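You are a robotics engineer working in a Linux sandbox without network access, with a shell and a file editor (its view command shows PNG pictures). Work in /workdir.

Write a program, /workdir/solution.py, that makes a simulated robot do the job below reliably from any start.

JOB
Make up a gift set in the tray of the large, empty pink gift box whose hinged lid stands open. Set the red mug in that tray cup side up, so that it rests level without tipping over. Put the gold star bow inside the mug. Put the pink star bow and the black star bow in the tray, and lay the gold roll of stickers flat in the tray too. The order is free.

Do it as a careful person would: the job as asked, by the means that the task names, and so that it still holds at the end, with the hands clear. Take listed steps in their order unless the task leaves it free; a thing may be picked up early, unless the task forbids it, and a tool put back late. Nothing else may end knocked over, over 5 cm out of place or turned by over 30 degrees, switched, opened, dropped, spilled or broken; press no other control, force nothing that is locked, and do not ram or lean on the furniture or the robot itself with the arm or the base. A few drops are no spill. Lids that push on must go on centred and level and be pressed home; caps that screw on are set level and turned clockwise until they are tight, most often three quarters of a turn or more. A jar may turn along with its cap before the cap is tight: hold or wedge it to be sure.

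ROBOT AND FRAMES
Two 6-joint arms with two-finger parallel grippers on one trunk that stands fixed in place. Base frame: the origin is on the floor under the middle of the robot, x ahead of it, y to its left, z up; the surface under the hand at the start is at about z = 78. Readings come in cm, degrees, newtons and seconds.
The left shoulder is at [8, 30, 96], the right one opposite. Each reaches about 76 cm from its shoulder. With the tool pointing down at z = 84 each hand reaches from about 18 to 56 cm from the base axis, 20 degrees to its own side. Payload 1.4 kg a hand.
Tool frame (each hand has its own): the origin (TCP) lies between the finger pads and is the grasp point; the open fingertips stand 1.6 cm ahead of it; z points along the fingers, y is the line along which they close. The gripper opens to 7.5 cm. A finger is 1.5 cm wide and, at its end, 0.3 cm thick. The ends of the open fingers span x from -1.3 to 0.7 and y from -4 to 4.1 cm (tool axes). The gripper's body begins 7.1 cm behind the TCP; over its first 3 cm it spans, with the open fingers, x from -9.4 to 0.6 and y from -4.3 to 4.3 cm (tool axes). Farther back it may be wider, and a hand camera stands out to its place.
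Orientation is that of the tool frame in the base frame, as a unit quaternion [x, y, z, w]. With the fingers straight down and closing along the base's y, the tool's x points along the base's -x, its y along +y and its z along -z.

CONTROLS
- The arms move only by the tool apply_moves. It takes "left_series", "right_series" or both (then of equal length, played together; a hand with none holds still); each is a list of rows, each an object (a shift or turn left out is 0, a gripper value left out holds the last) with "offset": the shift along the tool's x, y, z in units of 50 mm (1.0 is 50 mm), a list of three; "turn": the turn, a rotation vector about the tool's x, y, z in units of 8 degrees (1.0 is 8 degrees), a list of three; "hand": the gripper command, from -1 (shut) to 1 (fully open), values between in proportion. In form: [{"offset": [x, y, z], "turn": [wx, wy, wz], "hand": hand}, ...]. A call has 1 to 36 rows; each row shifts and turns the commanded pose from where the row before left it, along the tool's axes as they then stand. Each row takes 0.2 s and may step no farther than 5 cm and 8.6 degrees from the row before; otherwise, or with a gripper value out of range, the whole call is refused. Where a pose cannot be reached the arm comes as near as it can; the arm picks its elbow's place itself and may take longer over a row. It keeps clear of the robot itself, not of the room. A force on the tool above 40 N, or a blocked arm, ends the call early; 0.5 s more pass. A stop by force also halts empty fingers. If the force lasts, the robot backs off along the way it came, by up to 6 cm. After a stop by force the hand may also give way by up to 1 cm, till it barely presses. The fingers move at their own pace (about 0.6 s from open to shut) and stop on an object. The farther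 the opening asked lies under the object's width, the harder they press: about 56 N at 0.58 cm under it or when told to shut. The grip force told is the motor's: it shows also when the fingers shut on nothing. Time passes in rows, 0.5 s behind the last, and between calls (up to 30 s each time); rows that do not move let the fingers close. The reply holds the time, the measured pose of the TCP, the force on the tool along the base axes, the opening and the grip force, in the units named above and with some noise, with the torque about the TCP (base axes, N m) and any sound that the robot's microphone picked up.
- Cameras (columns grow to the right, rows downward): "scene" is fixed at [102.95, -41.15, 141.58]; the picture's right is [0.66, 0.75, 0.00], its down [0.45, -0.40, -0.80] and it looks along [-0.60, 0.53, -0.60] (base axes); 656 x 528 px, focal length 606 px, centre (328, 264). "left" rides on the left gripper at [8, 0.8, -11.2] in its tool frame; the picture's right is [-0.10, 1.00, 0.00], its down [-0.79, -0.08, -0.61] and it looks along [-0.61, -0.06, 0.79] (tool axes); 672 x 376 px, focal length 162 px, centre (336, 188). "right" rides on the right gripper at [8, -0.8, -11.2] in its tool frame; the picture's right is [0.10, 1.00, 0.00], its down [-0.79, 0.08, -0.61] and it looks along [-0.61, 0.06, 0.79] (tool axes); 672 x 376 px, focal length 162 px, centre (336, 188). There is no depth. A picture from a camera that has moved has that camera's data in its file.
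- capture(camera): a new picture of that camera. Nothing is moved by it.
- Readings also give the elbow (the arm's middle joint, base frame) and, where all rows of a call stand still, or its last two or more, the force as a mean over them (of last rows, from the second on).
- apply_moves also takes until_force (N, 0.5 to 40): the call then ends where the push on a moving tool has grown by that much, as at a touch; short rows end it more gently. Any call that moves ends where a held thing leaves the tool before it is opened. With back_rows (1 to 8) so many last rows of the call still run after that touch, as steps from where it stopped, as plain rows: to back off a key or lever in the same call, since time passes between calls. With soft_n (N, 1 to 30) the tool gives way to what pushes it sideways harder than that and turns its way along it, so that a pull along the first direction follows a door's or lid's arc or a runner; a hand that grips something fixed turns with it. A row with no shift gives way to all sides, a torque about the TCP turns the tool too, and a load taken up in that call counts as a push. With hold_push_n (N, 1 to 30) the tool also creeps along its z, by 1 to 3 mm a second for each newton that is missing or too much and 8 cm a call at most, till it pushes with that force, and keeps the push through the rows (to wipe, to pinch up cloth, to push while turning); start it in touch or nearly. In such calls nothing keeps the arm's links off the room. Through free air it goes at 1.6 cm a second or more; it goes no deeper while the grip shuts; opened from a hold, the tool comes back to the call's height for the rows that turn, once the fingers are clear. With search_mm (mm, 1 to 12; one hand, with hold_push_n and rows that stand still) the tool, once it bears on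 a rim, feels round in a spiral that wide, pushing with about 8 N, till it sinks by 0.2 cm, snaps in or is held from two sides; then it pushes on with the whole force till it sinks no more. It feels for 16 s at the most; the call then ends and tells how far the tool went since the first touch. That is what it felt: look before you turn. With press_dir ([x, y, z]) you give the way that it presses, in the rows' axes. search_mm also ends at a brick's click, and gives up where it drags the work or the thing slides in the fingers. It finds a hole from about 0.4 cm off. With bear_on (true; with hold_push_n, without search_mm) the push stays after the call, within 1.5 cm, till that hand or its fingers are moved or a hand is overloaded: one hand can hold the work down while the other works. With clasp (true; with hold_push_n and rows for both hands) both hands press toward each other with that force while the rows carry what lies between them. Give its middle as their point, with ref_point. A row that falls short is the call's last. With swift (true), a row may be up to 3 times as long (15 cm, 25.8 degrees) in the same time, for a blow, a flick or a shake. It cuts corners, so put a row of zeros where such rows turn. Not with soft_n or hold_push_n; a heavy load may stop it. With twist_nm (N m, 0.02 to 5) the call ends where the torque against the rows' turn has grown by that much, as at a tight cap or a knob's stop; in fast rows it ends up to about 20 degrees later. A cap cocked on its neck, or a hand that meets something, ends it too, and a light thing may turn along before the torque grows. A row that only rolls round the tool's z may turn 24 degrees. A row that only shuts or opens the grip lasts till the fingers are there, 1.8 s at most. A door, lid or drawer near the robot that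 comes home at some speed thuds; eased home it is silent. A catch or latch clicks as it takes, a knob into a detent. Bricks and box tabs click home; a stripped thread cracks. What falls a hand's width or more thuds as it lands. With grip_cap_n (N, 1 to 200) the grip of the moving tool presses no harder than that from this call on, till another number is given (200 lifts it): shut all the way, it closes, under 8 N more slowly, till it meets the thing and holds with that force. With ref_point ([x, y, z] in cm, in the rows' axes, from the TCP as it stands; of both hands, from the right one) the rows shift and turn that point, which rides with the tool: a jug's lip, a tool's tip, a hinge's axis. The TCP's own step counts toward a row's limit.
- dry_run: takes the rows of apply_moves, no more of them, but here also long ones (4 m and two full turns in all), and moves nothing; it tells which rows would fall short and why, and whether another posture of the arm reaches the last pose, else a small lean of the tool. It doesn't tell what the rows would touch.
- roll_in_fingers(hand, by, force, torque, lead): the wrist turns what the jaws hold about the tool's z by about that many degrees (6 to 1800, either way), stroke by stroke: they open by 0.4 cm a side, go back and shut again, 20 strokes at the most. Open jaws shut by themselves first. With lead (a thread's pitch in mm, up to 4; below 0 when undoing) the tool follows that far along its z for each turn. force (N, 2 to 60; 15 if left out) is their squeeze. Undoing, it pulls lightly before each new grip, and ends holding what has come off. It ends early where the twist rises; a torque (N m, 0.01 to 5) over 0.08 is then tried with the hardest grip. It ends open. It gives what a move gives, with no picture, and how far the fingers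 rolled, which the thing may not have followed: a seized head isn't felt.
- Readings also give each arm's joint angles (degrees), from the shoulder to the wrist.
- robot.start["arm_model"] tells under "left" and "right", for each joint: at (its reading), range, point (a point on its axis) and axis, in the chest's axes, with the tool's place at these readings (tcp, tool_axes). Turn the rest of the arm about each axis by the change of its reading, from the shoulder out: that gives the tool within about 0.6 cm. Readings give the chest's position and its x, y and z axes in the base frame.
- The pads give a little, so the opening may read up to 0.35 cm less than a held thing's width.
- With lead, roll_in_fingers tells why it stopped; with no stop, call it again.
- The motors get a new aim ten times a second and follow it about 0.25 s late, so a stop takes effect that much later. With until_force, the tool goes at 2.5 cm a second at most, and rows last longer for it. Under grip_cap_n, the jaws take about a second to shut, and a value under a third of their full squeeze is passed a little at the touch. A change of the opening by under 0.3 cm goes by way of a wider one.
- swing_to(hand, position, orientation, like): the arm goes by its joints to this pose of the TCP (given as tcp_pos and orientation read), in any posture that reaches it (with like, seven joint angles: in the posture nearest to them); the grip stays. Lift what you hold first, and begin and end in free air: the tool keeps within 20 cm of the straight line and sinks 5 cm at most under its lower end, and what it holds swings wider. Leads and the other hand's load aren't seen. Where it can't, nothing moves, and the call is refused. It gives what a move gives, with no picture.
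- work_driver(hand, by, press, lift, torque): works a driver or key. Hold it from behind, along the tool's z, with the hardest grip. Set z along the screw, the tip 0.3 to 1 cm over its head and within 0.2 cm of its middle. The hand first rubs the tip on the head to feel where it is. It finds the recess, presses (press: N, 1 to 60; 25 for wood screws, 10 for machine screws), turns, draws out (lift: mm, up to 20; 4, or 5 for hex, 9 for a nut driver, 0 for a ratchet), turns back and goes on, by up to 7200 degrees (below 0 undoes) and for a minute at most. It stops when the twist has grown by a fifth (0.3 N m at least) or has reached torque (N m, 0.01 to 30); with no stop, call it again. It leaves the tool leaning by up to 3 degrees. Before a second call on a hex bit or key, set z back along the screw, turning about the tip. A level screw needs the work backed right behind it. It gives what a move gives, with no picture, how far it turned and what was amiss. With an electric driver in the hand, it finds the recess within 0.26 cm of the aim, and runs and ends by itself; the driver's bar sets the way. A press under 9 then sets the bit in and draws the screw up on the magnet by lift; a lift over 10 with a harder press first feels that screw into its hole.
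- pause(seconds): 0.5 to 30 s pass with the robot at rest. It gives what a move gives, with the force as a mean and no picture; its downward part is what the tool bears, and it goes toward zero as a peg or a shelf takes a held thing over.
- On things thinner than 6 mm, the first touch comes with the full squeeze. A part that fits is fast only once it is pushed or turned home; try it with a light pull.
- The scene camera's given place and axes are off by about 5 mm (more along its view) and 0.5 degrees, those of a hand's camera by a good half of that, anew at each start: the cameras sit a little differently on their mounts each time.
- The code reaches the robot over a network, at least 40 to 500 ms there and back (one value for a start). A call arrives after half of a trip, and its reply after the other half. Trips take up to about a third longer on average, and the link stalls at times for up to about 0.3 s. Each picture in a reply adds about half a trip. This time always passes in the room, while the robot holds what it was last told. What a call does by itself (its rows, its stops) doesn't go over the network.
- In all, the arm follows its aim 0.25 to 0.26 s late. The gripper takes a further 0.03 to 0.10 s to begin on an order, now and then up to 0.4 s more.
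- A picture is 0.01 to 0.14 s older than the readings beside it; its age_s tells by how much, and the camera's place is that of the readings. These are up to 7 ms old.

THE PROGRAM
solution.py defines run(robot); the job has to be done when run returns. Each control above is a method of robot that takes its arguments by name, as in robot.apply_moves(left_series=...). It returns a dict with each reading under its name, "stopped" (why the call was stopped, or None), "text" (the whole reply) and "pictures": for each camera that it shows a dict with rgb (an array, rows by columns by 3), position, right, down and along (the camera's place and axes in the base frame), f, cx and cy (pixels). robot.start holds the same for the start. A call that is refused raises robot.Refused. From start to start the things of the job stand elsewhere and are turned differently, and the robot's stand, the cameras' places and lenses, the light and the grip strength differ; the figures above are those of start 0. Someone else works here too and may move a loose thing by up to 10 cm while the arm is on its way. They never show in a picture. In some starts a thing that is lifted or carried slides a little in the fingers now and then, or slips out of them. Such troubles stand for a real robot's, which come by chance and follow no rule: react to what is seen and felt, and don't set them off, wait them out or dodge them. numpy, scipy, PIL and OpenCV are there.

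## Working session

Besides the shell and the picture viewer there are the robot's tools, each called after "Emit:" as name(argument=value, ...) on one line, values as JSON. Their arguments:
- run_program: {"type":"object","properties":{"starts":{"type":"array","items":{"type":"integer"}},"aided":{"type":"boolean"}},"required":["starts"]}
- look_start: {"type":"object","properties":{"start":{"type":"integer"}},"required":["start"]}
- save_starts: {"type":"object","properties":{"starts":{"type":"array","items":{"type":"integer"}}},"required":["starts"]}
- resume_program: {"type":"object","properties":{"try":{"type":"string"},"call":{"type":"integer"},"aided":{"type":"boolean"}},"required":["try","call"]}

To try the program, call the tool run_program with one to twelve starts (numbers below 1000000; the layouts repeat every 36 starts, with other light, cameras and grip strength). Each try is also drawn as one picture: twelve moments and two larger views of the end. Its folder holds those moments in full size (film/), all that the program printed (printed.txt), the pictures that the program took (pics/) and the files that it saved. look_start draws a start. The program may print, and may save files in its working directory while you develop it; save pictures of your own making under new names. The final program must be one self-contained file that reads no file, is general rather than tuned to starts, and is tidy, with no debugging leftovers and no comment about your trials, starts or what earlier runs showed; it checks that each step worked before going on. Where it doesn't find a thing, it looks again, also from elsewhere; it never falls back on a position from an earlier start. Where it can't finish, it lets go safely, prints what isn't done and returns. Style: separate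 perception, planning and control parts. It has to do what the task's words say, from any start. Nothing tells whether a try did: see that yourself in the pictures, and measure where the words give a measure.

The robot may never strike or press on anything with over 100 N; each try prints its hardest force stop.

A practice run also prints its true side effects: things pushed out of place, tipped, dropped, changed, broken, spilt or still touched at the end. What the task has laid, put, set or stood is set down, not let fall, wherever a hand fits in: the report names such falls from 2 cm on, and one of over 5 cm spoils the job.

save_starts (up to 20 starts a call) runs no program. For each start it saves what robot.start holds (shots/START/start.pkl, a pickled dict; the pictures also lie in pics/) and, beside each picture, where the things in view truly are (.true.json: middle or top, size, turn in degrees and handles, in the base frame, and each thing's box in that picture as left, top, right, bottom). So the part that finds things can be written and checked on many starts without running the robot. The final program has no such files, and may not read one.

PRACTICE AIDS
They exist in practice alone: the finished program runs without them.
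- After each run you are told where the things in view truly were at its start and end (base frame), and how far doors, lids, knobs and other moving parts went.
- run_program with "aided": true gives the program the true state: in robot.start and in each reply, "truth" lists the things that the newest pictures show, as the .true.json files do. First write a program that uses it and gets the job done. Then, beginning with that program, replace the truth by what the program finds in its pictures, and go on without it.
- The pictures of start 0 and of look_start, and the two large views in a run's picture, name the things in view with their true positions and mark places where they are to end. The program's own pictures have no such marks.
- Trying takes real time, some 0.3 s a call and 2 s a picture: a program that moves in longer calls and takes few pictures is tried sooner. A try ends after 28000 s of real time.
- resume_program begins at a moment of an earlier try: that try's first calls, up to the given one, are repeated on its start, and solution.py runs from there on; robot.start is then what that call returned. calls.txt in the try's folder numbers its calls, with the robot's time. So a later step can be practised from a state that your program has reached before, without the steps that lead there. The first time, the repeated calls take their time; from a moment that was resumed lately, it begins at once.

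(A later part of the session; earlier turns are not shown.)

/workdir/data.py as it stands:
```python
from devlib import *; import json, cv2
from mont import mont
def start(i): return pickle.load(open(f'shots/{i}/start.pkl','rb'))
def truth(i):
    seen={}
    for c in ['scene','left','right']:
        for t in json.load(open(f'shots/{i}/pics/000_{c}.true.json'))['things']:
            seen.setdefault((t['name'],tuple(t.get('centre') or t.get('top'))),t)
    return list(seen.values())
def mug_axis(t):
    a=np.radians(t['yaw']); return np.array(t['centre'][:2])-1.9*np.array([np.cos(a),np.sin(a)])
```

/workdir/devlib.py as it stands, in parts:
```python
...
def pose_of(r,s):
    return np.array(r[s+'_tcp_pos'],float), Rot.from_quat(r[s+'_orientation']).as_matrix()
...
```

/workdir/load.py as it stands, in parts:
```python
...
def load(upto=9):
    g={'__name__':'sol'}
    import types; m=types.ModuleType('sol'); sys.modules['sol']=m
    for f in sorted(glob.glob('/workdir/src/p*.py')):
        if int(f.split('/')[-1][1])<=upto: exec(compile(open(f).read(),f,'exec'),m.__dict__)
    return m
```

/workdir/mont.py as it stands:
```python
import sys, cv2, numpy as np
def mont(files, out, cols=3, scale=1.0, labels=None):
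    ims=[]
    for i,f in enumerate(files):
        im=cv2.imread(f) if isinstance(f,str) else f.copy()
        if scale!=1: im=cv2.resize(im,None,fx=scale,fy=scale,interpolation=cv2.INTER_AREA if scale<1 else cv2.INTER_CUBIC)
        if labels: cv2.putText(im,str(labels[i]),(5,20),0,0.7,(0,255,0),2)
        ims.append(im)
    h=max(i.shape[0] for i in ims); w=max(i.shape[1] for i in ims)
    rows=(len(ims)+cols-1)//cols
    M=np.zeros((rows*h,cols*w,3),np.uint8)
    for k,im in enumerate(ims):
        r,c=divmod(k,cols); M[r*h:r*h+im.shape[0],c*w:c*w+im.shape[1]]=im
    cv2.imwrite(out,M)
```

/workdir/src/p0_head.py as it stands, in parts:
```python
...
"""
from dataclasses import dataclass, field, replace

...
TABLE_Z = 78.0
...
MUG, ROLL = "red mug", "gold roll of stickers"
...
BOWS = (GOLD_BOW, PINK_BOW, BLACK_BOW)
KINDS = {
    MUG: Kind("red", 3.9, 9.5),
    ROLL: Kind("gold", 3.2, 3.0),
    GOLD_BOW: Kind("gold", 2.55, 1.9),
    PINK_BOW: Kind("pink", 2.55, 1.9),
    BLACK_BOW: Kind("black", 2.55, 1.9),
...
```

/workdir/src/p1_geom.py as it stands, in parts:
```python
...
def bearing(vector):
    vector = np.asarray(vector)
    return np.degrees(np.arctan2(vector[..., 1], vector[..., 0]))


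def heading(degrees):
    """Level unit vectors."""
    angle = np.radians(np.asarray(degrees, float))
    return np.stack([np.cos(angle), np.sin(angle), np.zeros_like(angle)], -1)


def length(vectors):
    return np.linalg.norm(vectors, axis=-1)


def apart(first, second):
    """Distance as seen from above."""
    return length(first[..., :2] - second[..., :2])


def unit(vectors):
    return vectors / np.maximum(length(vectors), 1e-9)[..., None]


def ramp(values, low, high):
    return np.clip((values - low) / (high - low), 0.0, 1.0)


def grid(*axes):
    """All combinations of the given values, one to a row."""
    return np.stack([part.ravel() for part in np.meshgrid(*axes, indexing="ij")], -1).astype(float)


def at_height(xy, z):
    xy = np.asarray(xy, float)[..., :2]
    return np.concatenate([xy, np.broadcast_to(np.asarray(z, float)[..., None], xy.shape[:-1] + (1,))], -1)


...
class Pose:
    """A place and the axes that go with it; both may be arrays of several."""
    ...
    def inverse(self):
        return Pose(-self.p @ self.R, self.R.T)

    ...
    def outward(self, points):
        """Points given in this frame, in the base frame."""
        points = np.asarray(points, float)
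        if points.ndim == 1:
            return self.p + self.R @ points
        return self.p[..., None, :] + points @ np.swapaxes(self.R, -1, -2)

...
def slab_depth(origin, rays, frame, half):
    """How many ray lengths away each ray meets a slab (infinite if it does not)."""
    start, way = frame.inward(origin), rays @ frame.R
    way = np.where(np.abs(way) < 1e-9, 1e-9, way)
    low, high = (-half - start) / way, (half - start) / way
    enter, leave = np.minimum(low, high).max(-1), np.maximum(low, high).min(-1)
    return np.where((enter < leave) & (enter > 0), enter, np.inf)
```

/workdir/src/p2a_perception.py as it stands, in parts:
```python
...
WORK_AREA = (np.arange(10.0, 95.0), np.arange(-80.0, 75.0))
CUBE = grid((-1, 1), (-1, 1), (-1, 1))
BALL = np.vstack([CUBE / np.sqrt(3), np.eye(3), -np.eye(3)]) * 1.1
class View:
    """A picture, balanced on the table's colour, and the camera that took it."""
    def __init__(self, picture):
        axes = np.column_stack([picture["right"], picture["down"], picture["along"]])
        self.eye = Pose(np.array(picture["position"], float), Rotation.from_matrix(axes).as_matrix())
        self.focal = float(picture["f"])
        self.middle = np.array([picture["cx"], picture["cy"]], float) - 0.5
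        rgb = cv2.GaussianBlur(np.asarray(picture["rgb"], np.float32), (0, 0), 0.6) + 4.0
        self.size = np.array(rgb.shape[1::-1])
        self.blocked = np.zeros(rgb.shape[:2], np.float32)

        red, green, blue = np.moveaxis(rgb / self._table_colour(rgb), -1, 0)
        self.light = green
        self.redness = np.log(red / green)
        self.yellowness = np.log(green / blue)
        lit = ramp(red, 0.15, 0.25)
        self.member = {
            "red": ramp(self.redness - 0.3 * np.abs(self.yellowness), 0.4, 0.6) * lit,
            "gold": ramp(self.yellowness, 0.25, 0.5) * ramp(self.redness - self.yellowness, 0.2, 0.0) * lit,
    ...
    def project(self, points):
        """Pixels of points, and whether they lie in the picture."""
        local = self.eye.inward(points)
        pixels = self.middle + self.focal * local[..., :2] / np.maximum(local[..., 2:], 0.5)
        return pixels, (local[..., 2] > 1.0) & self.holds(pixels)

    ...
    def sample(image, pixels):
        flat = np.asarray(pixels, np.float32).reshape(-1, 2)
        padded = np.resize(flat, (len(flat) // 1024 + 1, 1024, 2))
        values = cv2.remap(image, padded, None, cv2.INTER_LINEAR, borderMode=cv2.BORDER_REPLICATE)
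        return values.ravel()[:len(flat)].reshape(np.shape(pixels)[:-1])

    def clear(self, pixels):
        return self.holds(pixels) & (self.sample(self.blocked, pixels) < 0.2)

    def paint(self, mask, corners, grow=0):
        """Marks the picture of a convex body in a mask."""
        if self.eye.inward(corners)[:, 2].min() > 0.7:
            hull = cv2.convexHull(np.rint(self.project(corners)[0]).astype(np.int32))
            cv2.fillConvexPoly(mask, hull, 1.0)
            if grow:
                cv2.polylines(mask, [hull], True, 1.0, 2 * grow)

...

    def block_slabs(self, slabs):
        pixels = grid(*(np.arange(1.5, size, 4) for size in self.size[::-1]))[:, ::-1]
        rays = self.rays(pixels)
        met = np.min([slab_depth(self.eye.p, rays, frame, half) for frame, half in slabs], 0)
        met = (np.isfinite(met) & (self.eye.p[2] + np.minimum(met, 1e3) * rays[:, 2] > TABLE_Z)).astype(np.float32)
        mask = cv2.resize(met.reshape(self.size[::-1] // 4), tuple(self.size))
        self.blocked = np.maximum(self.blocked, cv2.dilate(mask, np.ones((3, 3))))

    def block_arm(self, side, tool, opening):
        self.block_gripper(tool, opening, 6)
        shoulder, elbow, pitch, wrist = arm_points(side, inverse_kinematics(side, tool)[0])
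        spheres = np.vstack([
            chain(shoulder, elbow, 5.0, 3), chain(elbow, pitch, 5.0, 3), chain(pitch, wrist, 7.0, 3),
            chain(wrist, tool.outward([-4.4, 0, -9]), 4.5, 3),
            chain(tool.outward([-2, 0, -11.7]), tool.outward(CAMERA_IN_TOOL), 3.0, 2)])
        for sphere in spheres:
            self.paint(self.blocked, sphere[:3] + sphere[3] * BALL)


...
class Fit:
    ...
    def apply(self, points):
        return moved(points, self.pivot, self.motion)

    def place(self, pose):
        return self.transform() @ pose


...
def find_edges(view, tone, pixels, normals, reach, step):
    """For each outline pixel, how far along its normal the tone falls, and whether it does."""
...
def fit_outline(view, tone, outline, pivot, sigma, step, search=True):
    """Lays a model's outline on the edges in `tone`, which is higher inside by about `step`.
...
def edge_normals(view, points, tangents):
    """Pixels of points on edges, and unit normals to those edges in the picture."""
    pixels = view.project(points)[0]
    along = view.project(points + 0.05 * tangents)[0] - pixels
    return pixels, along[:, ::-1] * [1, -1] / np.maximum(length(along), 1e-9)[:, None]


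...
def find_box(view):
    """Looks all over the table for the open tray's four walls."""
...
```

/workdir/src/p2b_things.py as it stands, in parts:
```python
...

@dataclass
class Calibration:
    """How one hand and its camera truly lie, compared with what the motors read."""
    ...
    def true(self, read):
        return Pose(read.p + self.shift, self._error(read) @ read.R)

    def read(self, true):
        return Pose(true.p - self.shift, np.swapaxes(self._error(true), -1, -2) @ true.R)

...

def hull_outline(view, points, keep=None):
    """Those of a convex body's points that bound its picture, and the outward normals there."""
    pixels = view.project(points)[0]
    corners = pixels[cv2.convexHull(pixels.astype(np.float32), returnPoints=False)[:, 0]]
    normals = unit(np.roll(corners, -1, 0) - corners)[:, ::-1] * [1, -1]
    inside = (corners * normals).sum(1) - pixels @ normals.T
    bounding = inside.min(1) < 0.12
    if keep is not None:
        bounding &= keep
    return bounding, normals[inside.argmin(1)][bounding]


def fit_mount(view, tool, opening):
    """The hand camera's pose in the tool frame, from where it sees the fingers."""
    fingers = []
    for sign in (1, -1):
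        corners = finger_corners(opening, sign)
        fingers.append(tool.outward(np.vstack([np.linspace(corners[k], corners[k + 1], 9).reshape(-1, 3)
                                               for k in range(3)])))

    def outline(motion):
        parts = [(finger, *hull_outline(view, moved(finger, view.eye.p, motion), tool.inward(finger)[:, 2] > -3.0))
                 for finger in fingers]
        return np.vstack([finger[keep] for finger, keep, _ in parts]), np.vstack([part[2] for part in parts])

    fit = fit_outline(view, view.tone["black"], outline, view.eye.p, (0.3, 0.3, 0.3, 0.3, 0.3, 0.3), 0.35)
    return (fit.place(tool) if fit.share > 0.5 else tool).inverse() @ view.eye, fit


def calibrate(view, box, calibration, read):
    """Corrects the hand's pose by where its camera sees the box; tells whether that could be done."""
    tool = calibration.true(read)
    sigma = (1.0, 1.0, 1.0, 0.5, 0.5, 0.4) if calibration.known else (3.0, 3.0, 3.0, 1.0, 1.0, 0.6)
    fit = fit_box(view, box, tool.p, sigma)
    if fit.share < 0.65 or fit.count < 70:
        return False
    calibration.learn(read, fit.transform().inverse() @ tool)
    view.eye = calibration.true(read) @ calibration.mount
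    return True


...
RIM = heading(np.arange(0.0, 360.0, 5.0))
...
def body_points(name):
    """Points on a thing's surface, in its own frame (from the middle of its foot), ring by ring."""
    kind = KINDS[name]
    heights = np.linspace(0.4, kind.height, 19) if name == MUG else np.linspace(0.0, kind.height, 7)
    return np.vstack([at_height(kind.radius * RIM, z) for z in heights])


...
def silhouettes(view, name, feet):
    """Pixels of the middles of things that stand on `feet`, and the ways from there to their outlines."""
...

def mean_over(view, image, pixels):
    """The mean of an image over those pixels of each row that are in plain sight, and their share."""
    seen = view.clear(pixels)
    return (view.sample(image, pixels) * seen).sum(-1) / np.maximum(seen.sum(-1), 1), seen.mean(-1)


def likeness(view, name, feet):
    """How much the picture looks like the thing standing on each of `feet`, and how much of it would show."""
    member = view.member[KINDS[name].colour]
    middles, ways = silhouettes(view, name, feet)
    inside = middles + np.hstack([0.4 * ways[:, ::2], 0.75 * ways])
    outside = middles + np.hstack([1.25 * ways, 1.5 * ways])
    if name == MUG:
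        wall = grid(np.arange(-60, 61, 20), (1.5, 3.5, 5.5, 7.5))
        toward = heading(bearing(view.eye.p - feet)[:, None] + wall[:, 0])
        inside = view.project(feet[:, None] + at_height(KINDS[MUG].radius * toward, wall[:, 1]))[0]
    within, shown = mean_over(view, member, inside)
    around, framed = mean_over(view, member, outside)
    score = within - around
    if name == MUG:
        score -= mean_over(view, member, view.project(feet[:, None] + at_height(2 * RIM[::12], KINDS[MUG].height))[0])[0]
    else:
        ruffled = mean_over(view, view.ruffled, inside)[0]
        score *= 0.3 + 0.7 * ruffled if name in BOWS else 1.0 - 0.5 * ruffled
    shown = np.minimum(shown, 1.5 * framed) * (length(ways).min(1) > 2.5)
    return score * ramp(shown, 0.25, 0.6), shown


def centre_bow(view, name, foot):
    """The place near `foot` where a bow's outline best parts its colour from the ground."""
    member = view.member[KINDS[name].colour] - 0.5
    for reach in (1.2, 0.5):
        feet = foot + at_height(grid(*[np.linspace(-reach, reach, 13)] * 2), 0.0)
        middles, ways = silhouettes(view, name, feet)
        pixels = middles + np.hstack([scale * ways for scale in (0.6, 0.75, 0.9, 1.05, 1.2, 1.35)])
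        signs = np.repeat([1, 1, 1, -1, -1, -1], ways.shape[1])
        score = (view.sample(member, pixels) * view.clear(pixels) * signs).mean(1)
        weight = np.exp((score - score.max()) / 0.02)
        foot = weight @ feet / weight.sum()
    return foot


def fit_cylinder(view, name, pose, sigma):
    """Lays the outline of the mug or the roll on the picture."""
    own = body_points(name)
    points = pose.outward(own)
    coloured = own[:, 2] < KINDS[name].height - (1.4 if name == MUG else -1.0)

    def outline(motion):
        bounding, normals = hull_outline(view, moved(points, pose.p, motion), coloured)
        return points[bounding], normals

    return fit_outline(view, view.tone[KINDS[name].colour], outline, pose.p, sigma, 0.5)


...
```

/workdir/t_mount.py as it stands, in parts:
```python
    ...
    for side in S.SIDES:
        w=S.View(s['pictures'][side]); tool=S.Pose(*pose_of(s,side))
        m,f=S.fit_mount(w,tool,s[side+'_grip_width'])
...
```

View /workdir/v/a.png

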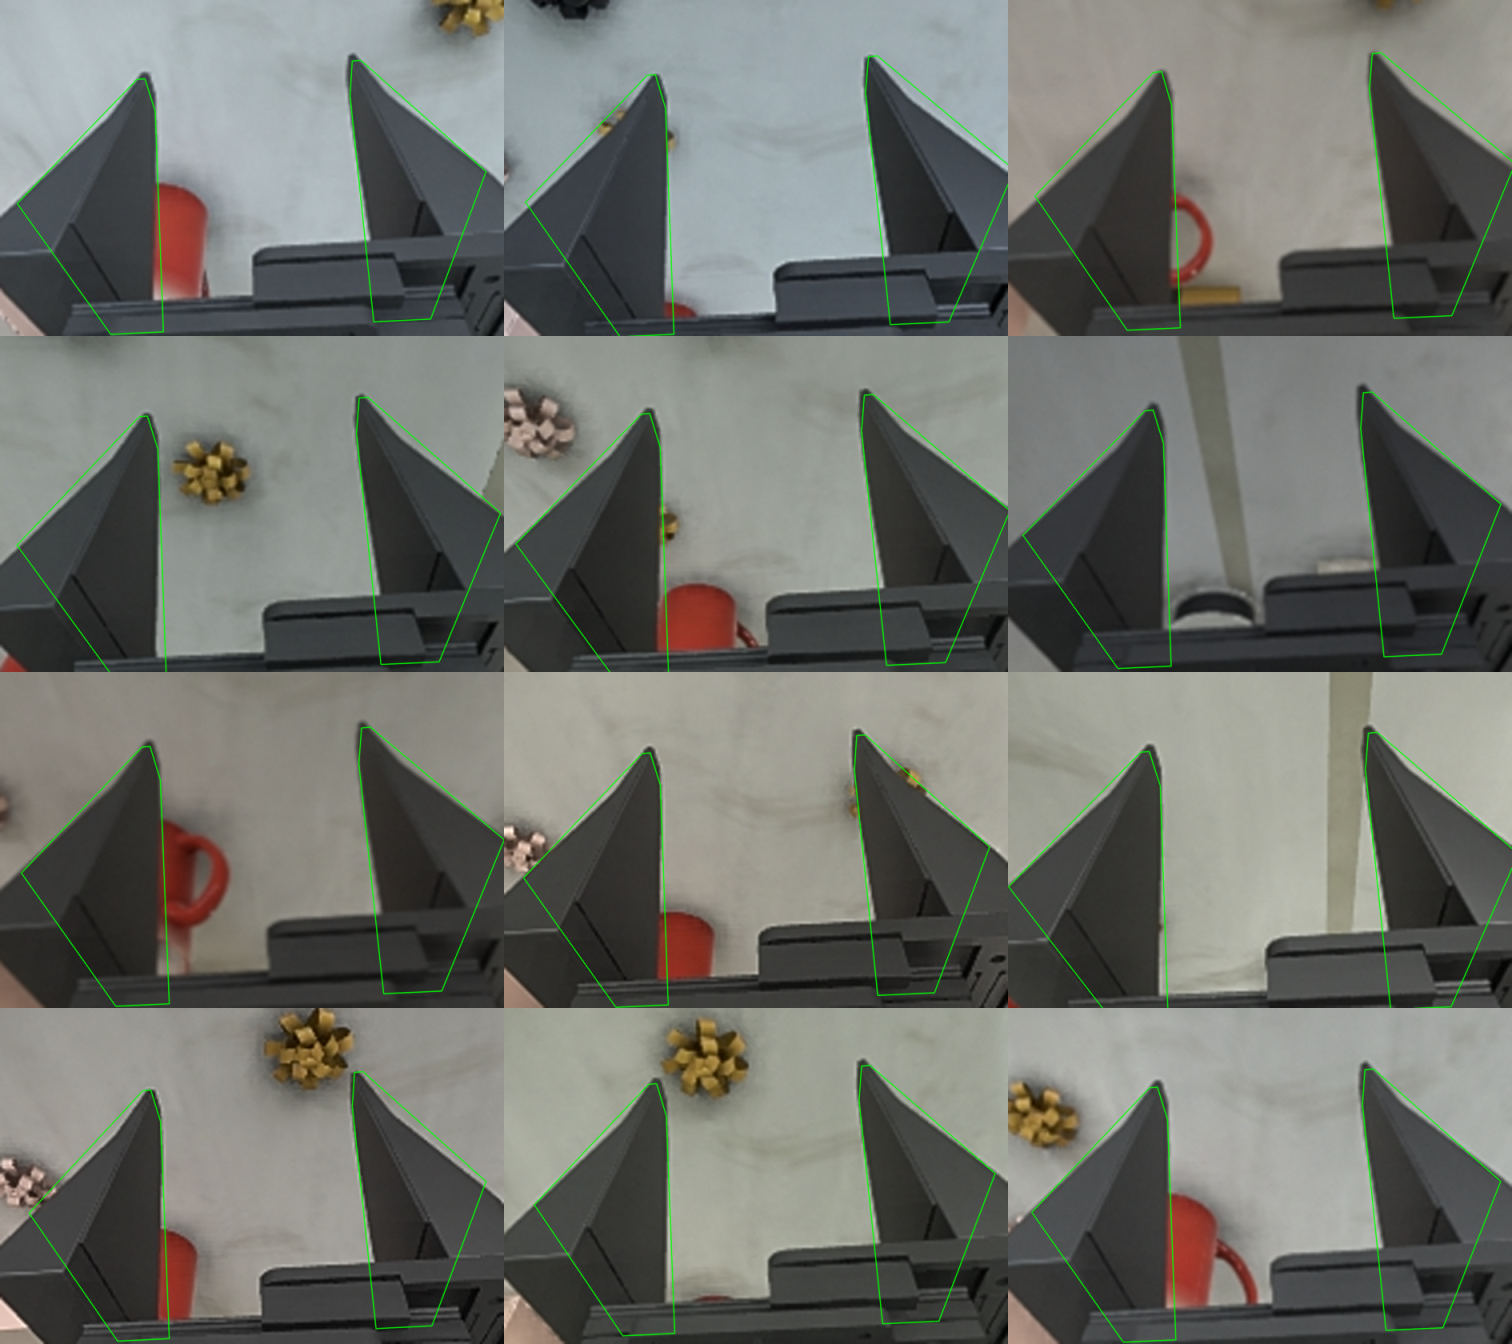

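```bash
cd /workdir && cat > t_learn.py <<'EOF'
from data import *; from load import load
S=load(2); np.set_printoptions(suppress=True,linewidth=200)
V=[]
for i in range(36):
    s=start(i)
    for side in S.SIDES:
        w=S.View(s['pictures'][side]); tool=S.Pose(*pose_of(s,side)); V.append((w,tool,np.clip(-np.log(w.light),0,1.3).astype(np.float32)))
zo=np.arange(1.2,-4.9,-0.4); zi=np.arange(1.0,-3.1,-0.4)
f=lambda z,k: np.interp(-z,-S.FINGER[:,0],S.FINGER[:,k])
P=np.vstack([np.c_[0.7+0*zo,f(zo,3),zo],np.c_[f(zi,1),0*zi,zi],[[0.6,0.15,1.6]]])
D=np.vstack([[0,1,0]]*len(zo)+[[0,-1,0]]*len(zi)+[[0.8,0,0.6]]).astype(float)
def model(w,tool):
    T=np.vstack([np.gradient(P[:len(zo)],axis=0),np.gradient(P[len(zo):-1],axis=0),[[0,1,0]]])
    pts=np.vstack([(P+[0,3.75,0])*[1,s,1] for s in(1,-1)]); T=np.vstack([T*[1,s,1] for s in(1,-1)]); Dd=np.vstack([D*[1,s,1] for s in(1,-1)])
    pts=tool.outward(pts); px,n=S.edge_normals(w,pts,T@tool.R.T)
    g=((w.project(pts+0.05*Dd@tool.R.T)[0]-px)*n).sum(1)/0.05
    return pts,n*np.sign(g)[:,None],np.abs(g)
for it in range(4):
    R=[];M=[];sh=[]
    for w,tool,tone in V:
        pts,n,g=model(w,tool)
        fit=S.fit_outline(w,tone,lambda m:(pts,n),w.eye.p,(.3,.3,.3,.3,.3,.3),0.6)
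        sh.append(fit.share)
        if fit.share<0.6: continue
        px=w.project(fit.apply(pts))[0]; o,ok=S.find_edges(w,tone,px,n,4,0.6)
        o=o+((px-w.project(pts)[0])*n).sum(1)
        R.append(np.where(ok,o/g,np.nan)); M.append(tool.R.T@(fit.apply(tool.p)-tool.p))
    r=np.nanmean(R,0).reshape(2,-1); print(len(R),np.mean(M,0).round(2),np.std(M,0).round(2),np.sort(sh)[:14].round(2),np.mean(sh)); 
    P=P+r.mean(0)[:,None]*D
print(r.round(2)); print(P.round(2))
EOF
python t_learn.py
```

```text
61 [ 0.14 -0.02 -1.07] [0.23 0.18 0.26] [0.27 0.29 0.45 0.45 0.48 0.54 0.55 0.55 0.59 0.59 0.59 0.61 0.61 0.61] 0.6803075396825397
65 [-0.05 -0.04  0.1 ] [0.25 0.2  0.27] [0.23 0.27 0.48 0.5  0.54 0.55 0.59 0.71 0.75 0.75 0.75 0.77 0.77 0.79] 0.8343253968253967
65 [-0.   -0.04 -0.  ] [0.25 0.19 0.27] [0.23 0.27 0.5  0.52 0.54 0.57 0.57 0.73 0.75 0.77 0.79 0.79 0.79 0.8 ] 0.8571428571428571
65 [-0.   -0.04 -0.01] [0.24 0.19 0.27] [0.23 0.27 0.5  0.5  0.54 0.57 0.57 0.73 0.75 0.77 0.79 0.79 0.79 0.8 ] 0.8568948412698412
[[-0.04 -0.04 -0.04 -0.04 -0.04 -0.04 -0.03 -0.03 -0.04 -0.05 -0.04 -0.04 -0.05 -0.05 -0.05 -0.05  0.05  0.04  0.04  0.05  0.04  0.04  0.04  0.03  0.03  0.03  0.01  0.01]
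 [ 0.04  0.04  0.05  0.04  0.04  0.04  0.03  0.04  0.04  0.05  0.04  0.04  0.05  0.05  0.05  0.05 -0.05 -0.04 -0.04 -0.05 -0.04 -0.04 -0.04 -0.03 -0.03 -0.03 -0.03 -0.  ]]
[[ 0.7   0.22  1.2 ]
 [ 0.7   0.31  0.8 ]
 [ 0.7   0.38  0.4 ]
 [ 0.7   0.45 -0.  ]
 [ 0.7   0.53 -0.4 ]
 [ 0.7   0.6  -0.8 ]
 [ 0.7   0.68 -1.2 ]
 [ 0.7   0.8  -1.6 ]
 [ 0.7   0.96 -2.  ]
 [ 0.7   1.13 -2.4 ]
 [ 0.7   1.3  -2.8 ]
 [ 0.7   1.47 -3.2 ]
 [ 0.7   1.64 -3.6 ]
 [ 0.7   1.81 -4.  ]
 [ 0.7   1.98 -4.4 ]
 [ 0.7   2.15 -4.8 ]
 [-1.5   0.18  1.  ]
 [-1.9   0.18  0.6 ]
 [-2.3   0.2   0.2 ]
 [-2.7   0.24 -0.2 ]
 [-3.09  0.27 -0.6 ]
 [-3.44  0.29 -1.  ]
 [-3.8   0.32 -1.4 ]
 [-4.16  0.33 -1.8 ]
 [-4.51  0.35 -2.2 ]
 [-4.93  0.4  -2.6 ]
 [-5.38  0.5  -3.  ]
 [ 0.52  0.15  1.54]]
```

```bash
cd /workdir && python - <<'EOF'
p='/workdir/src/p2b_things.py'; s=open(p).read()
a=s.index('def fit_mount'); b=s.index('def calibrate')
s=s[:a]+'''def fit_mount(view, tool, opening):
    """The hand camera's pose in the tool frame, from where it sees the fingers (None if it cannot tell)."""
    points, tangents, outward = [], [], []
    for first, last, count, way in FINGER_OUTLINE:
        for mirror in (np.array([1, 1, 1]), np.array([1, -1, 1])):
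            points.append((np.linspace(first, last, count) + (0, opening / 2, 0)) * mirror)
            tangents += [unit(np.subtract(last, first)) * mirror] * count
            outward += [way * mirror] * count
    points = tool.outward(np.vstack(points))
    pixels, normals = edge_normals(view, points, np.array(tangents) @ tool.R.T)
    beyond = view.project(points + 0.1 * np.array(outward) @ tool.R.T)[0] - pixels
    normals *= np.sign((normals * beyond).sum(1))[:, None]
    darkness = np.clip(-np.log(view.light), 0.0, 1.3)
    fit = fit_outline(view, darkness, lambda motion: (points, normals), view.eye.p, np.full(6, 0.3), 0.6)
    return fit.place(tool).inverse() @ view.eye if fit.share > 0.72 else None


'''+s[b:]
s=s.replace('''@dataclass
class Calibration:''','''# The edges that bound a finger as its camera sees it (y from the pad): ends, points to use, way outward.
FINGER_OUTLINE = [((0.7, 0.22, 1.2), (0.7, 0.67, -1.1), 7, (0, 1, 0)),
                  ((0.7, 0.78, -1.6), (0.7, 2.15, -4.8), 9, (0, 1, 0)),
                  ((-1.5, 0.17, 1.0), (-4.5, 0.36, -2.2), 10, (0, -1, 0)),
                  ((0.52, 0.12, 1.54), (0.52, 0.18, 1.54), 2, (1, 0, 1))]


@dataclass
class Calibration:''')
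a=s.index('def hull_outline'); b=s.index('def fit_mount')
h=s[a:b]; s=s[:a]+s[b:]
h=h.replace('points, keep=None','points, keep').replace('''    bounding = inside.min(1) < 0.12
    if keep is not None:
        bounding &= keep
''','''    bounding = (inside.min(1) < 0.15) & keep
''')
s=s.replace('def fit_cylinder',h+'def fit_cylinder')
open(p,'w').write(s)
EOF
cat > t_mount.py <<'EOF'
from data import *; from load import load
S=load(2); np.set_printoptions(suppress=True,linewidth=200)
D=[]
for i in range(36):
    s=start(i)
    for side in S.SIDES:
        w=S.View(s['pictures'][side]); tool=S.Pose(*pose_of(s,side))
        m=S.fit_mount(w,tool,s[side+'_grip_width'])
        if m is None: print(i,side,'none'); continue
        D.append(m.p-(tool.inverse()@w.eye).p)
print(np.mean(D,0),np.std(D,0),np.abs(D).max(0))
for st in (0,7,12):
    D=[]
    for r,c in pickle.load(open(f'runs/005_start{st}/log.pkl','rb')):
        w=S.View(c['pictures']['left']); tool=S.Pose(*pose_of(r,'left')); m=S.fit_mount(w,tool,7.5)
        if m: D.append(m.p)
    print(st,len(D),np.mean(D,0).round(2),np.std(D,0).round(2))
EOF
python t_mount.py
```

```text
4 left none
9 right none
10 right none
15 right none
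19 left none
28 right none
32 right none
[ 0.02308962  0.04260836 -0.03912433] [0.23762554 0.16602951 0.26443784] [0.73111442 0.48405813 0.78284541]
0 14 [  8.     0.95 -11.37] [0.03 0.02 0.04]
7 15 [  8.36   0.66 -11.  ] [0.03 0.02 0.06]
12 14 [  7.69   0.75 -10.91] [0.02 0.02 0.03]
```

```bash
cd /workdir && python - <<'EOF'
p='/workdir/src/p2a_perception.py'; s=open(p).read()
a=s.index('    def block_slabs'); b=s.index('    def block_arm')
s=s[:a]+'''    def screen_slabs(self, slabs):
        rays = self.rays(grid(*(np.arange(0.5, size, 2) for size in self.size[::-1]))[:, ::-1])
        depth = np.minimum(np.min([slab_depth(self.eye.p, rays, frame, half) for frame, half in slabs], 0), FAR)
        distance = np.where(self.eye.p[2] + depth * rays[:, 2] > TABLE_Z, depth * length(rays[:, :2]), FAR)
        distance = cv2.resize(np.float32(distance).reshape(self.size[::-1] // 2), tuple(self.size),
                              interpolation=cv2.INTER_NEAREST)
        self.screen = np.minimum(self.screen, cv2.erode(distance, np.ones((5, 5))))

    def screen_body(self, corners, middle):
        mask = np.zeros_like(self.screen)
        self.paint(mask, corners, 2)
        self.screen = np.minimum(self.screen, np.where(mask > 0, np.float32(apart(middle, self.eye.p)), FAR))

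    def toward(self, point):
        """This view, with all that stands in front of the point blocked."""
        view = copy(self)
        view.blocked = np.maximum(self.blocked, self.screen < apart(point, self.eye.p))
        return view

'''+s[b:]
s=s.replace('''        self.blocked = np.zeros(rgb.shape[:2], np.float32)
''','''        self.blocked = np.zeros(rgb.shape[:2], np.float32)     # by the robot's hands and arms
        self.screen = np.full(rgb.shape[:2], FAR, np.float32)  # level distance to the first known body
''')
s=s.replace('''CUBE = grid''','''FAR = 500.0
CUBE = grid''')
open(p,'w').write(s)
p='/workdir/src/p0_head.py'; s=open(p).read()
s=s.replace('from dataclasses','from copy import copy\nfrom dataclasses')
open(p,'w').write(s)
p='/workdir/src/p2b_things.py'; s=open(p).read()
a=s.index('def mean_over'); b=s.index('def centre_bow')
s=s[:a]+'''def likeness(view, name, feet):
    """How much the picture looks like the thing standing on each of `feet`, and how much of it would show."""
    kind = KINDS[name]
    member = view.member[kind.colour]

    def mean_over(image, pixels):
        seen = view.clear(pixels) & (view.sample(view.screen, pixels) > apart(feet, view.eye.p)[:, None])
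        return (view.sample(image, pixels) * seen).sum(1) / np.maximum(seen.sum(1), 1), seen.mean(1)

    middles, ways = silhouettes(view, name, feet)
    inside = middles + np.hstack([0.4 * ways[:, ::2], 0.75 * ways])
    if name == MUG:
        wall = grid(np.arange(-60, 61, 20), (1.5, 3.5, 5.5, 7.5))
        facing = heading(bearing(view.eye.p - feet)[:, None] + wall[:, 0])
        inside = view.project(feet[:, None] + at_height(kind.radius * facing, wall[:, 1]))[0]
    within, shown = mean_over(member, inside)
    around, framed = mean_over(member, middles + np.hstack([1.25 * ways, 1.5 * ways]))
    score = within - around
    if name == MUG:
        score -= mean_over(member, view.project(feet[:, None] + at_height(2.0 * RIM[::12], kind.height))[0])[0]
    else:
        ruffled = mean_over(view.ruffled, inside)[0]
        score *= 0.3 + 0.7 * ruffled if name in BOWS else 1.0 - 0.3 * ruffled
    shown = np.minimum(shown, 1.5 * framed) * (length(ways).min(1) > 2.5)
    return score * ramp(shown, 0.25, 0.6), shown


'''+s[b:]
open(p,'w').write(s)
EOF
cat >> data.py <<'EOF'
def named(i):
    """true feet by name; bows come in the order gold, pink, black"""
    import os
    return pickle.load(open('named.pkl','rb'))[i]
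EOF
cat > t_named.py <<'EOF'
from data import *; from load import load
S=load(2); out={}
for i in range(36):
    T=truth(i); d={}; s=start(i)
    for t in T:
        if t['name']=='mug': d[S.MUG]=np.r_[mug_axis(t),78]; d['handle']=t['yaw']
        if t['name']=='seal sticker roll': d[S.ROLL]=np.r_[t['centre'][:2],78]
        if t['name']=='large magnetic gift box': d['box']=(t['centre'][:2],t['yaw']+90)
    d.setdefault('box',([72,1],-2))
    bows=[tuple(t['centre']) for t in T if t['name']=='star bow']
    # order within each file is gold, pink, black
    order={b:0 for b in bows}; pairs=set()
    for c in ['scene','left','right']:
        L=[tuple(t['centre']) for t in json.load(open(f'shots/{i}/pics/000_{c}.true.json'))['things'] if t['name']=='star bow']
        pairs|={(a,b) for k,a in enumerate(L) for b in L[k+1:]}
    bows.sort(key=lambda b:sum(p[1]==b for p in pairs))
    if len(bows)!=3 or len(pairs)!=3: print(i,bows,len(pairs))
    for n,b in zip(S.BOWS,bows): d[n]=np.r_[b[:2],78]
    if len(d)!=7: print(i,list(d))
    out[i]=d
pickle.dump(out,open('named.pkl','wb'))
EOF
python t_named.py
cat > t_like.py <<'EOF'
from data import *; from load import load
S=load(2); np.set_printoptions(suppress=True,linewidth=200)
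G=S.at_height(S.grid(*(np.arange(a[0],a[-1],0.7) for a in S.WORK_AREA)),78)
for i in range(36):
    s=start(i); N=named(i); v=S.View(s['pictures']['scene'])
    for side in S.SIDES: v.block_arm(side,S.Pose(*pose_of(s,side)),7.5)
    B=S.find_box(v); v.screen_slabs([(B@f,h) for f,h in S.BOX_SLABS]+[S.BEAM]); o=f'{i:2d}'; t0=time.time()
    for n,k in S.KINDS.items():
        px,seen=v.project(G+S.UP*k.height/2); F=G[seen&(v.sample(cv2.dilate(v.member[k.colour],np.ones((9,9))),px)>0.5)]
        sc,sh=S.likeness(v,n,F); near=S.apart(F,N[n])<(3 if n!=S.MUG else 3); far=S.apart(F,N[n])>6
        a=sc[near].max() if near.any() else -1; j=np.argmax(np.where(far,sc,-9))
        what=[m[:6] for m in S.KINDS if S.apart(F[j],N[m])<4]
        o+=f" | {a:.2f}({S.likeness(v,n,N[n][None])[1][0]:.1f}) {sc[j]:.2f} {(what or [str(F[j,:2].round().astype(int))])[0]:9s}"
        if n==S.MUG: v.screen_body(N[n]+S.body_points(n),N[n])
    print(o,f'{time.time()-t0:.1f}')
EOF
python t_like.py
```

```text
 0 | 0.98(1.0) 0.31 [61 26]   | 0.84(1.0) 0.60 [83 22]   | 0.25(1.0) 0.44 gold r    | 0.93(1.0) 0.44 gold s    | 0.93(1.0) 0.60 [65 57]   0.1
 1 | 0.89(1.0) 0.18 [62  8]   | 0.89(0.5) 0.53 [79 22]   | 0.69(1.0) 0.48 gold r    | 0.96(1.0) 0.50 [81 50]   | 0.78(1.0) 0.45 [58 44]   0.2
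 2 | 0.86(1.0) 0.22 [ 58 -41] | 0.84(0.8) 0.68 [82 21]   | 0.71(1.0) 0.58 gold r    | 0.93(1.0) 0.14 [62  8]   | 0.77(1.0) 0.59 [65 55]   0.1
 3 | 0.92(1.0) 0.17 [80 10]   | 0.85(0.9) 0.58 [89 29]   | 0.39(1.0) 0.34 gold r    | 0.98(1.0) 0.37 [93 59]   | 0.86(1.0) 0.62 [69 51]   0.2
 4 | 0.89(1.0) 0.23 [ 65 -16] | 0.89(1.0) 0.55 [ 83 -51] | 0.62(1.0) 0.59 gold r    | 0.55(0.5) 0.17 [ 65 -16] | 0.97(1.0) 0.38 [ 34 -40] 0.1
 5 | 0.50(1.0) 0.74 [ 57 -44] | 0.86(1.0) 0.55 [78 30]   | 0.15(0.3) 0.59 gold r    | 0.96(1.0) 0.16 [ 57 -25] | 0.36(0.1) 0.47 [ 59 -42] 0.2
 6 | 0.57(1.0) -0.23 [55 26]   | 0.86(1.0) 0.55 [78 12]   | 0.79(1.0) 0.56 [ 24 -28] | 0.96(1.0) 0.22 [54 12]   | 0.62(0.6) 0.33 [ 27 -11] 0.2
 7 | 0.86(1.0) 0.00 [ 27 -51] | 0.83(1.0) 0.56 [83 34]   | 0.72(1.0) 0.44 gold r    | 0.97(1.0) 0.30 [60  8]   | 0.98(1.0) 0.44 [43 60]   0.2
 8 | 0.73(1.0) 0.58 [ 31 -49] | 0.70(0.5) 0.55 [80 26]   | 0.63(1.0) 0.48 gold r    | 0.95(1.0) 0.24 [60  3]   | 0.59(1.0) 0.51 [32 60]   0.1
 9 | 0.85(1.0) 0.61 [ 65 -56] | 0.56(1.0) 0.56 [87  4]   | 0.38(1.0) 0.44 gold r    | 0.97(1.0) 0.31 gold r    | 0.80(1.0) 0.55 [71 40]   0.1
10 | 0.88(1.0) 0.55 [ 46 -46] | 0.83(1.0) 0.64 [77 38]   | 0.44(1.0) 0.57 gold r    | 0.93(1.0) 0.28 [47 33]   | 0.97(1.0) 0.62 [59 62]   0.2
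11 | 0.94(1.0) 0.28 [67 17]   | 0.35(0.3) 0.53 [80 28]   | 0.79(1.0) 0.39 gold r    | 0.96(1.0) 0.43 [80 47]   | 0.98(1.0) 0.57 [58 51]   0.2
12 | 0.88(1.0) 0.05 [68 29]   | 0.91(1.0) 0.58 [90 33]   | 0.66(1.0) 0.48 gold r    | 0.98(1.0) 0.45 [84 61]   | 0.98(1.0) 0.51 [32 64]   0.2
13 | 0.54(1.0) 0.20 [70 21]   | 0.89(1.0) 0.64 [83 19]   | 0.72(1.0) 0.57 gold r    | 0.96(1.0) 0.17 [70 21]   | 0.81(0.8) 0.55 [ 30 -67] 0.1
14 | 0.91(0.6) 0.20 [67  6]   | 0.91(1.0) 0.68 [82 12]   | 0.35(1.0) 0.45 gold r    | 0.95(1.0) 0.33 gold s    | 0.81(1.0) 0.60 [65 48]   0.2
15 | 0.80(1.0) 0.00 [ 67 -14] | 0.87(1.0) 0.64 [88 -4]   | 0.45(1.0) 0.63 gold r    | 0.92(1.0) 0.22 [ 68 -31] | 0.96(1.0) 0.42 [ 32 -41] 0.2
16 | 0.82(1.0) 0.68 [ 55 -42] | 0.78(1.0) 0.56 [83 31]   | 0.55(0.9) 0.63 gold r    | 0.96(1.0) 0.21 [ 62 -22] | 0.89(0.6) 0.47 [ 70 -41] 0.3
17 | 0.82(1.0) 0.28 [ 42 -51] | 0.85(1.0) 0.57 [88 28]   | 0.63(1.0) 0.44 gold r    | 0.92(1.0) 0.44 [90 56]   | 0.97(1.0) 0.47 [69 50]   0.2
18 | 0.88(1.0) 0.32 [48 19]   | 0.77(0.7) 0.58 [77 28]   | 0.69(1.0) 0.49 gold r    | 0.98(1.0) 0.33 [49 30]   | 0.00(0.0) 0.60 gold s    0.3
19 | 0.90(1.0) 0.67 [ 23 -79] | 0.87(1.0) 0.54 [ 78 -44] | 0.67(1.0) 0.53 gold r    | 1.00(1.0) 0.20 [ 50 -15] | 0.85(1.0) 0.50 [93 -5]   0.3
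20 | 0.80(1.0) 0.58 [ 53 -80] | 0.85(1.0) 0.54 [ 81 -20] | 0.69(1.0) 0.57 [ 35 -58] | 0.97(1.0) 0.23 [ 56 -12] | 0.94(0.6) 0.39 [ 58 -13] 0.2
21 | 0.81(1.0) 0.46 [ 39 -51] | 0.90(0.8) 0.54 [88 27]   | 0.70(1.0) 0.54 gold r    | 0.98(1.0) 0.23 [65  1]   | 0.96(1.0) 0.74 [ 57 -48] 0.3
22 | 0.94(1.0) 0.20 [59 23]   | 0.64(0.4) 0.56 [84 29]   | 0.74(0.9) 0.53 gold r    | 0.00(0.0) 0.33 [88 59]   | 0.94(1.0) 0.62 [ 32 -50] 0.3
23 | 0.85(1.0) 0.36 [59 19]   | 0.36(0.1) 0.90 [ 93 -25] | 0.66(0.4) 0.50 gold r    | 0.95(1.0) 0.33 [77 50]   | 0.91(0.2) 0.50 [56 54]   0.3
24 | 0.79(1.0) 0.12 [53 35]   | 0.86(0.9) 0.58 [82 19]   | 0.74(1.0) 0.59 gold r    | 0.95(1.0) 0.23 [ 60 -23] | 1.00(1.0) 0.33 [48 -9]   0.3
25 | 0.95(1.0) 0.33 [62 17]   | 0.80(0.5) 0.57 [80 11]   | 0.81(1.0) 0.75 gold r    | 0.10(0.2) 0.32 [ 81 -46] | 0.68(1.0) 0.68 [51 -6]   0.4
26 | 0.93(1.0) 0.29 [65 24]   | 0.87(1.0) 0.58 [90 32]   | 0.49(1.0) 0.46 gold r    | 0.95(1.0) 0.30 [84 59]   | 0.83(1.0) 0.60 [65 54]   0.2
27 | 0.89(1.0) 0.23 [66 13]   | 0.81(1.0) 0.55 [83 31]   | 0.69(1.0) 0.66 gold r    | 0.94(1.0) 0.20 [65 12]   | 1.00(0.9) 0.42 [49 -9]   0.4
28 | 0.93(1.0) 0.53 [ 58 -36] | 0.76(1.0) 0.56 [89 29]   | 0.36(1.0) 0.38 gold r    | 0.98(1.0) 0.33 gold s    | 0.59(1.0) 0.45 [ 70 -34] 0.2
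29 | 0.93(0.9) 0.07 [62 15]   | 0.88(1.0) 0.55 [86 29]   | 0.80(1.0) 0.57 [ 26 -27] | 0.98(0.7) 0.39 [79 47]   | 0.79(1.0) 0.43 [16 43]   0.4
30 | 0.81(1.0) 0.50 [ 46 -49] | 0.84(1.0) 0.54 [88 15]   | 0.58(1.0) 0.44 gold r    | 1.00(1.0) 0.33 [69 32]   | 0.98(1.0) 0.55 [28 66]   0.2
31 | 0.83(1.0) 0.03 [50 32]   | 0.90(1.0) 0.84 [ 88 -10] | 0.71(1.0) 0.57 [ 25 -25] | 0.98(1.0) 0.21 [43 26]   | 0.99(1.0) 0.36 [23 -6]   0.1
32 | 0.65(1.0) 0.07 [50 31]   | 0.85(0.9) 0.86 [78 24]   | 0.79(1.0) 0.60 gold r    | 0.98(1.0) 0.17 [53 31]   | 0.73(1.0) 0.52 [ 37 -72] 0.2
33 | 0.90(1.0) 0.74 [ 58 -48] | 0.66(1.0) 0.54 [83 15]   | 0.38(1.0) 0.47 gold r    | 0.99(1.0) 0.23 gold s    | 0.96(1.0) 0.62 [66 50]   0.2
34 | 0.68(1.0) 0.75 [ 42 -53] | 0.84(0.8) 0.63 [ 93 -18] | 0.70(0.9) 0.53 gold r    | 0.99(1.0) 0.14 [56 -4]   | 0.96(1.0) 0.42 gold r    0.3
35 | 0.87(1.0) 0.31 [48 18]   | 0.91(0.8) 0.60 [77 14]   | 0.59(1.0) 0.52 gold r    | 0.99(1.0) 0.31 black     | 0.90(1.0) 0.54 gold s    0.2
```

```bash
cd /workdir && cat > t_maps.py <<'EOF'
from data import *; from load import load
S=load(2)
def tex(v,s=2.0):
    sh=np.log(v.light); gx=cv2.Sobel(sh,-1,1,0)/8; gy=cv2.Sobel(sh,-1,0,1)/8
    a,b,c=(cv2.GaussianBlur(m,(0,0),s) for m in(gx*gx,gx*gy,gy*gy))
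    return np.sqrt(np.maximum((a+c)/2-np.hypot((a-c)/2,b),0))
rows=[]
for i,what in [(0,S.GOLD_BOW),(28,S.GOLD_BOW),(14,S.GOLD_BOW),(25,S.ROLL),(9,S.ROLL),(25,(51,-6)),(25,S.BLACK_BOW),(8,S.BLACK_BOW),(0,(65,57)),(23,(93,-25)),(31,(88,-10)),(32,(78,24)),(5,S.MUG),(6,S.MUG),(13,S.MUG),(34,(42,-53)),(33,(58,-48)),(21,(57,-48))]:
    s=start(i); v=S.View(s['pictures']['scene']); rgb=s['pictures']['scene']['rgb'][...,::-1]
    P=named(i)[what] if isinstance(what,str) else np.r_[what,78]
    c=v.project(P+[0,0,4 if what==S.MUG else 1])[0]; W=140 if what==S.MUG else 80
    cr=lambda im: cv2.resize(cv2.getRectSubPix(np.ascontiguousarray(im),(W,W),tuple(c)),(150,150),interpolation=cv2.INTER_CUBIC)
    g=lambda m: np.dstack([np.uint8(np.clip(m,0,1)*255)]*3)
    rows+=[cr(rgb),cr(g(v.yellowness/0.6)),cr(g(v.redness/0.8)),cr(g(tex(v)/0.1)),cr(g(v.member['red'] if what==S.MUG else v.member['gold']))]
mont(rows,'v/a.png',10)
EOF
python t_maps.py
```

```text
(no output)
```

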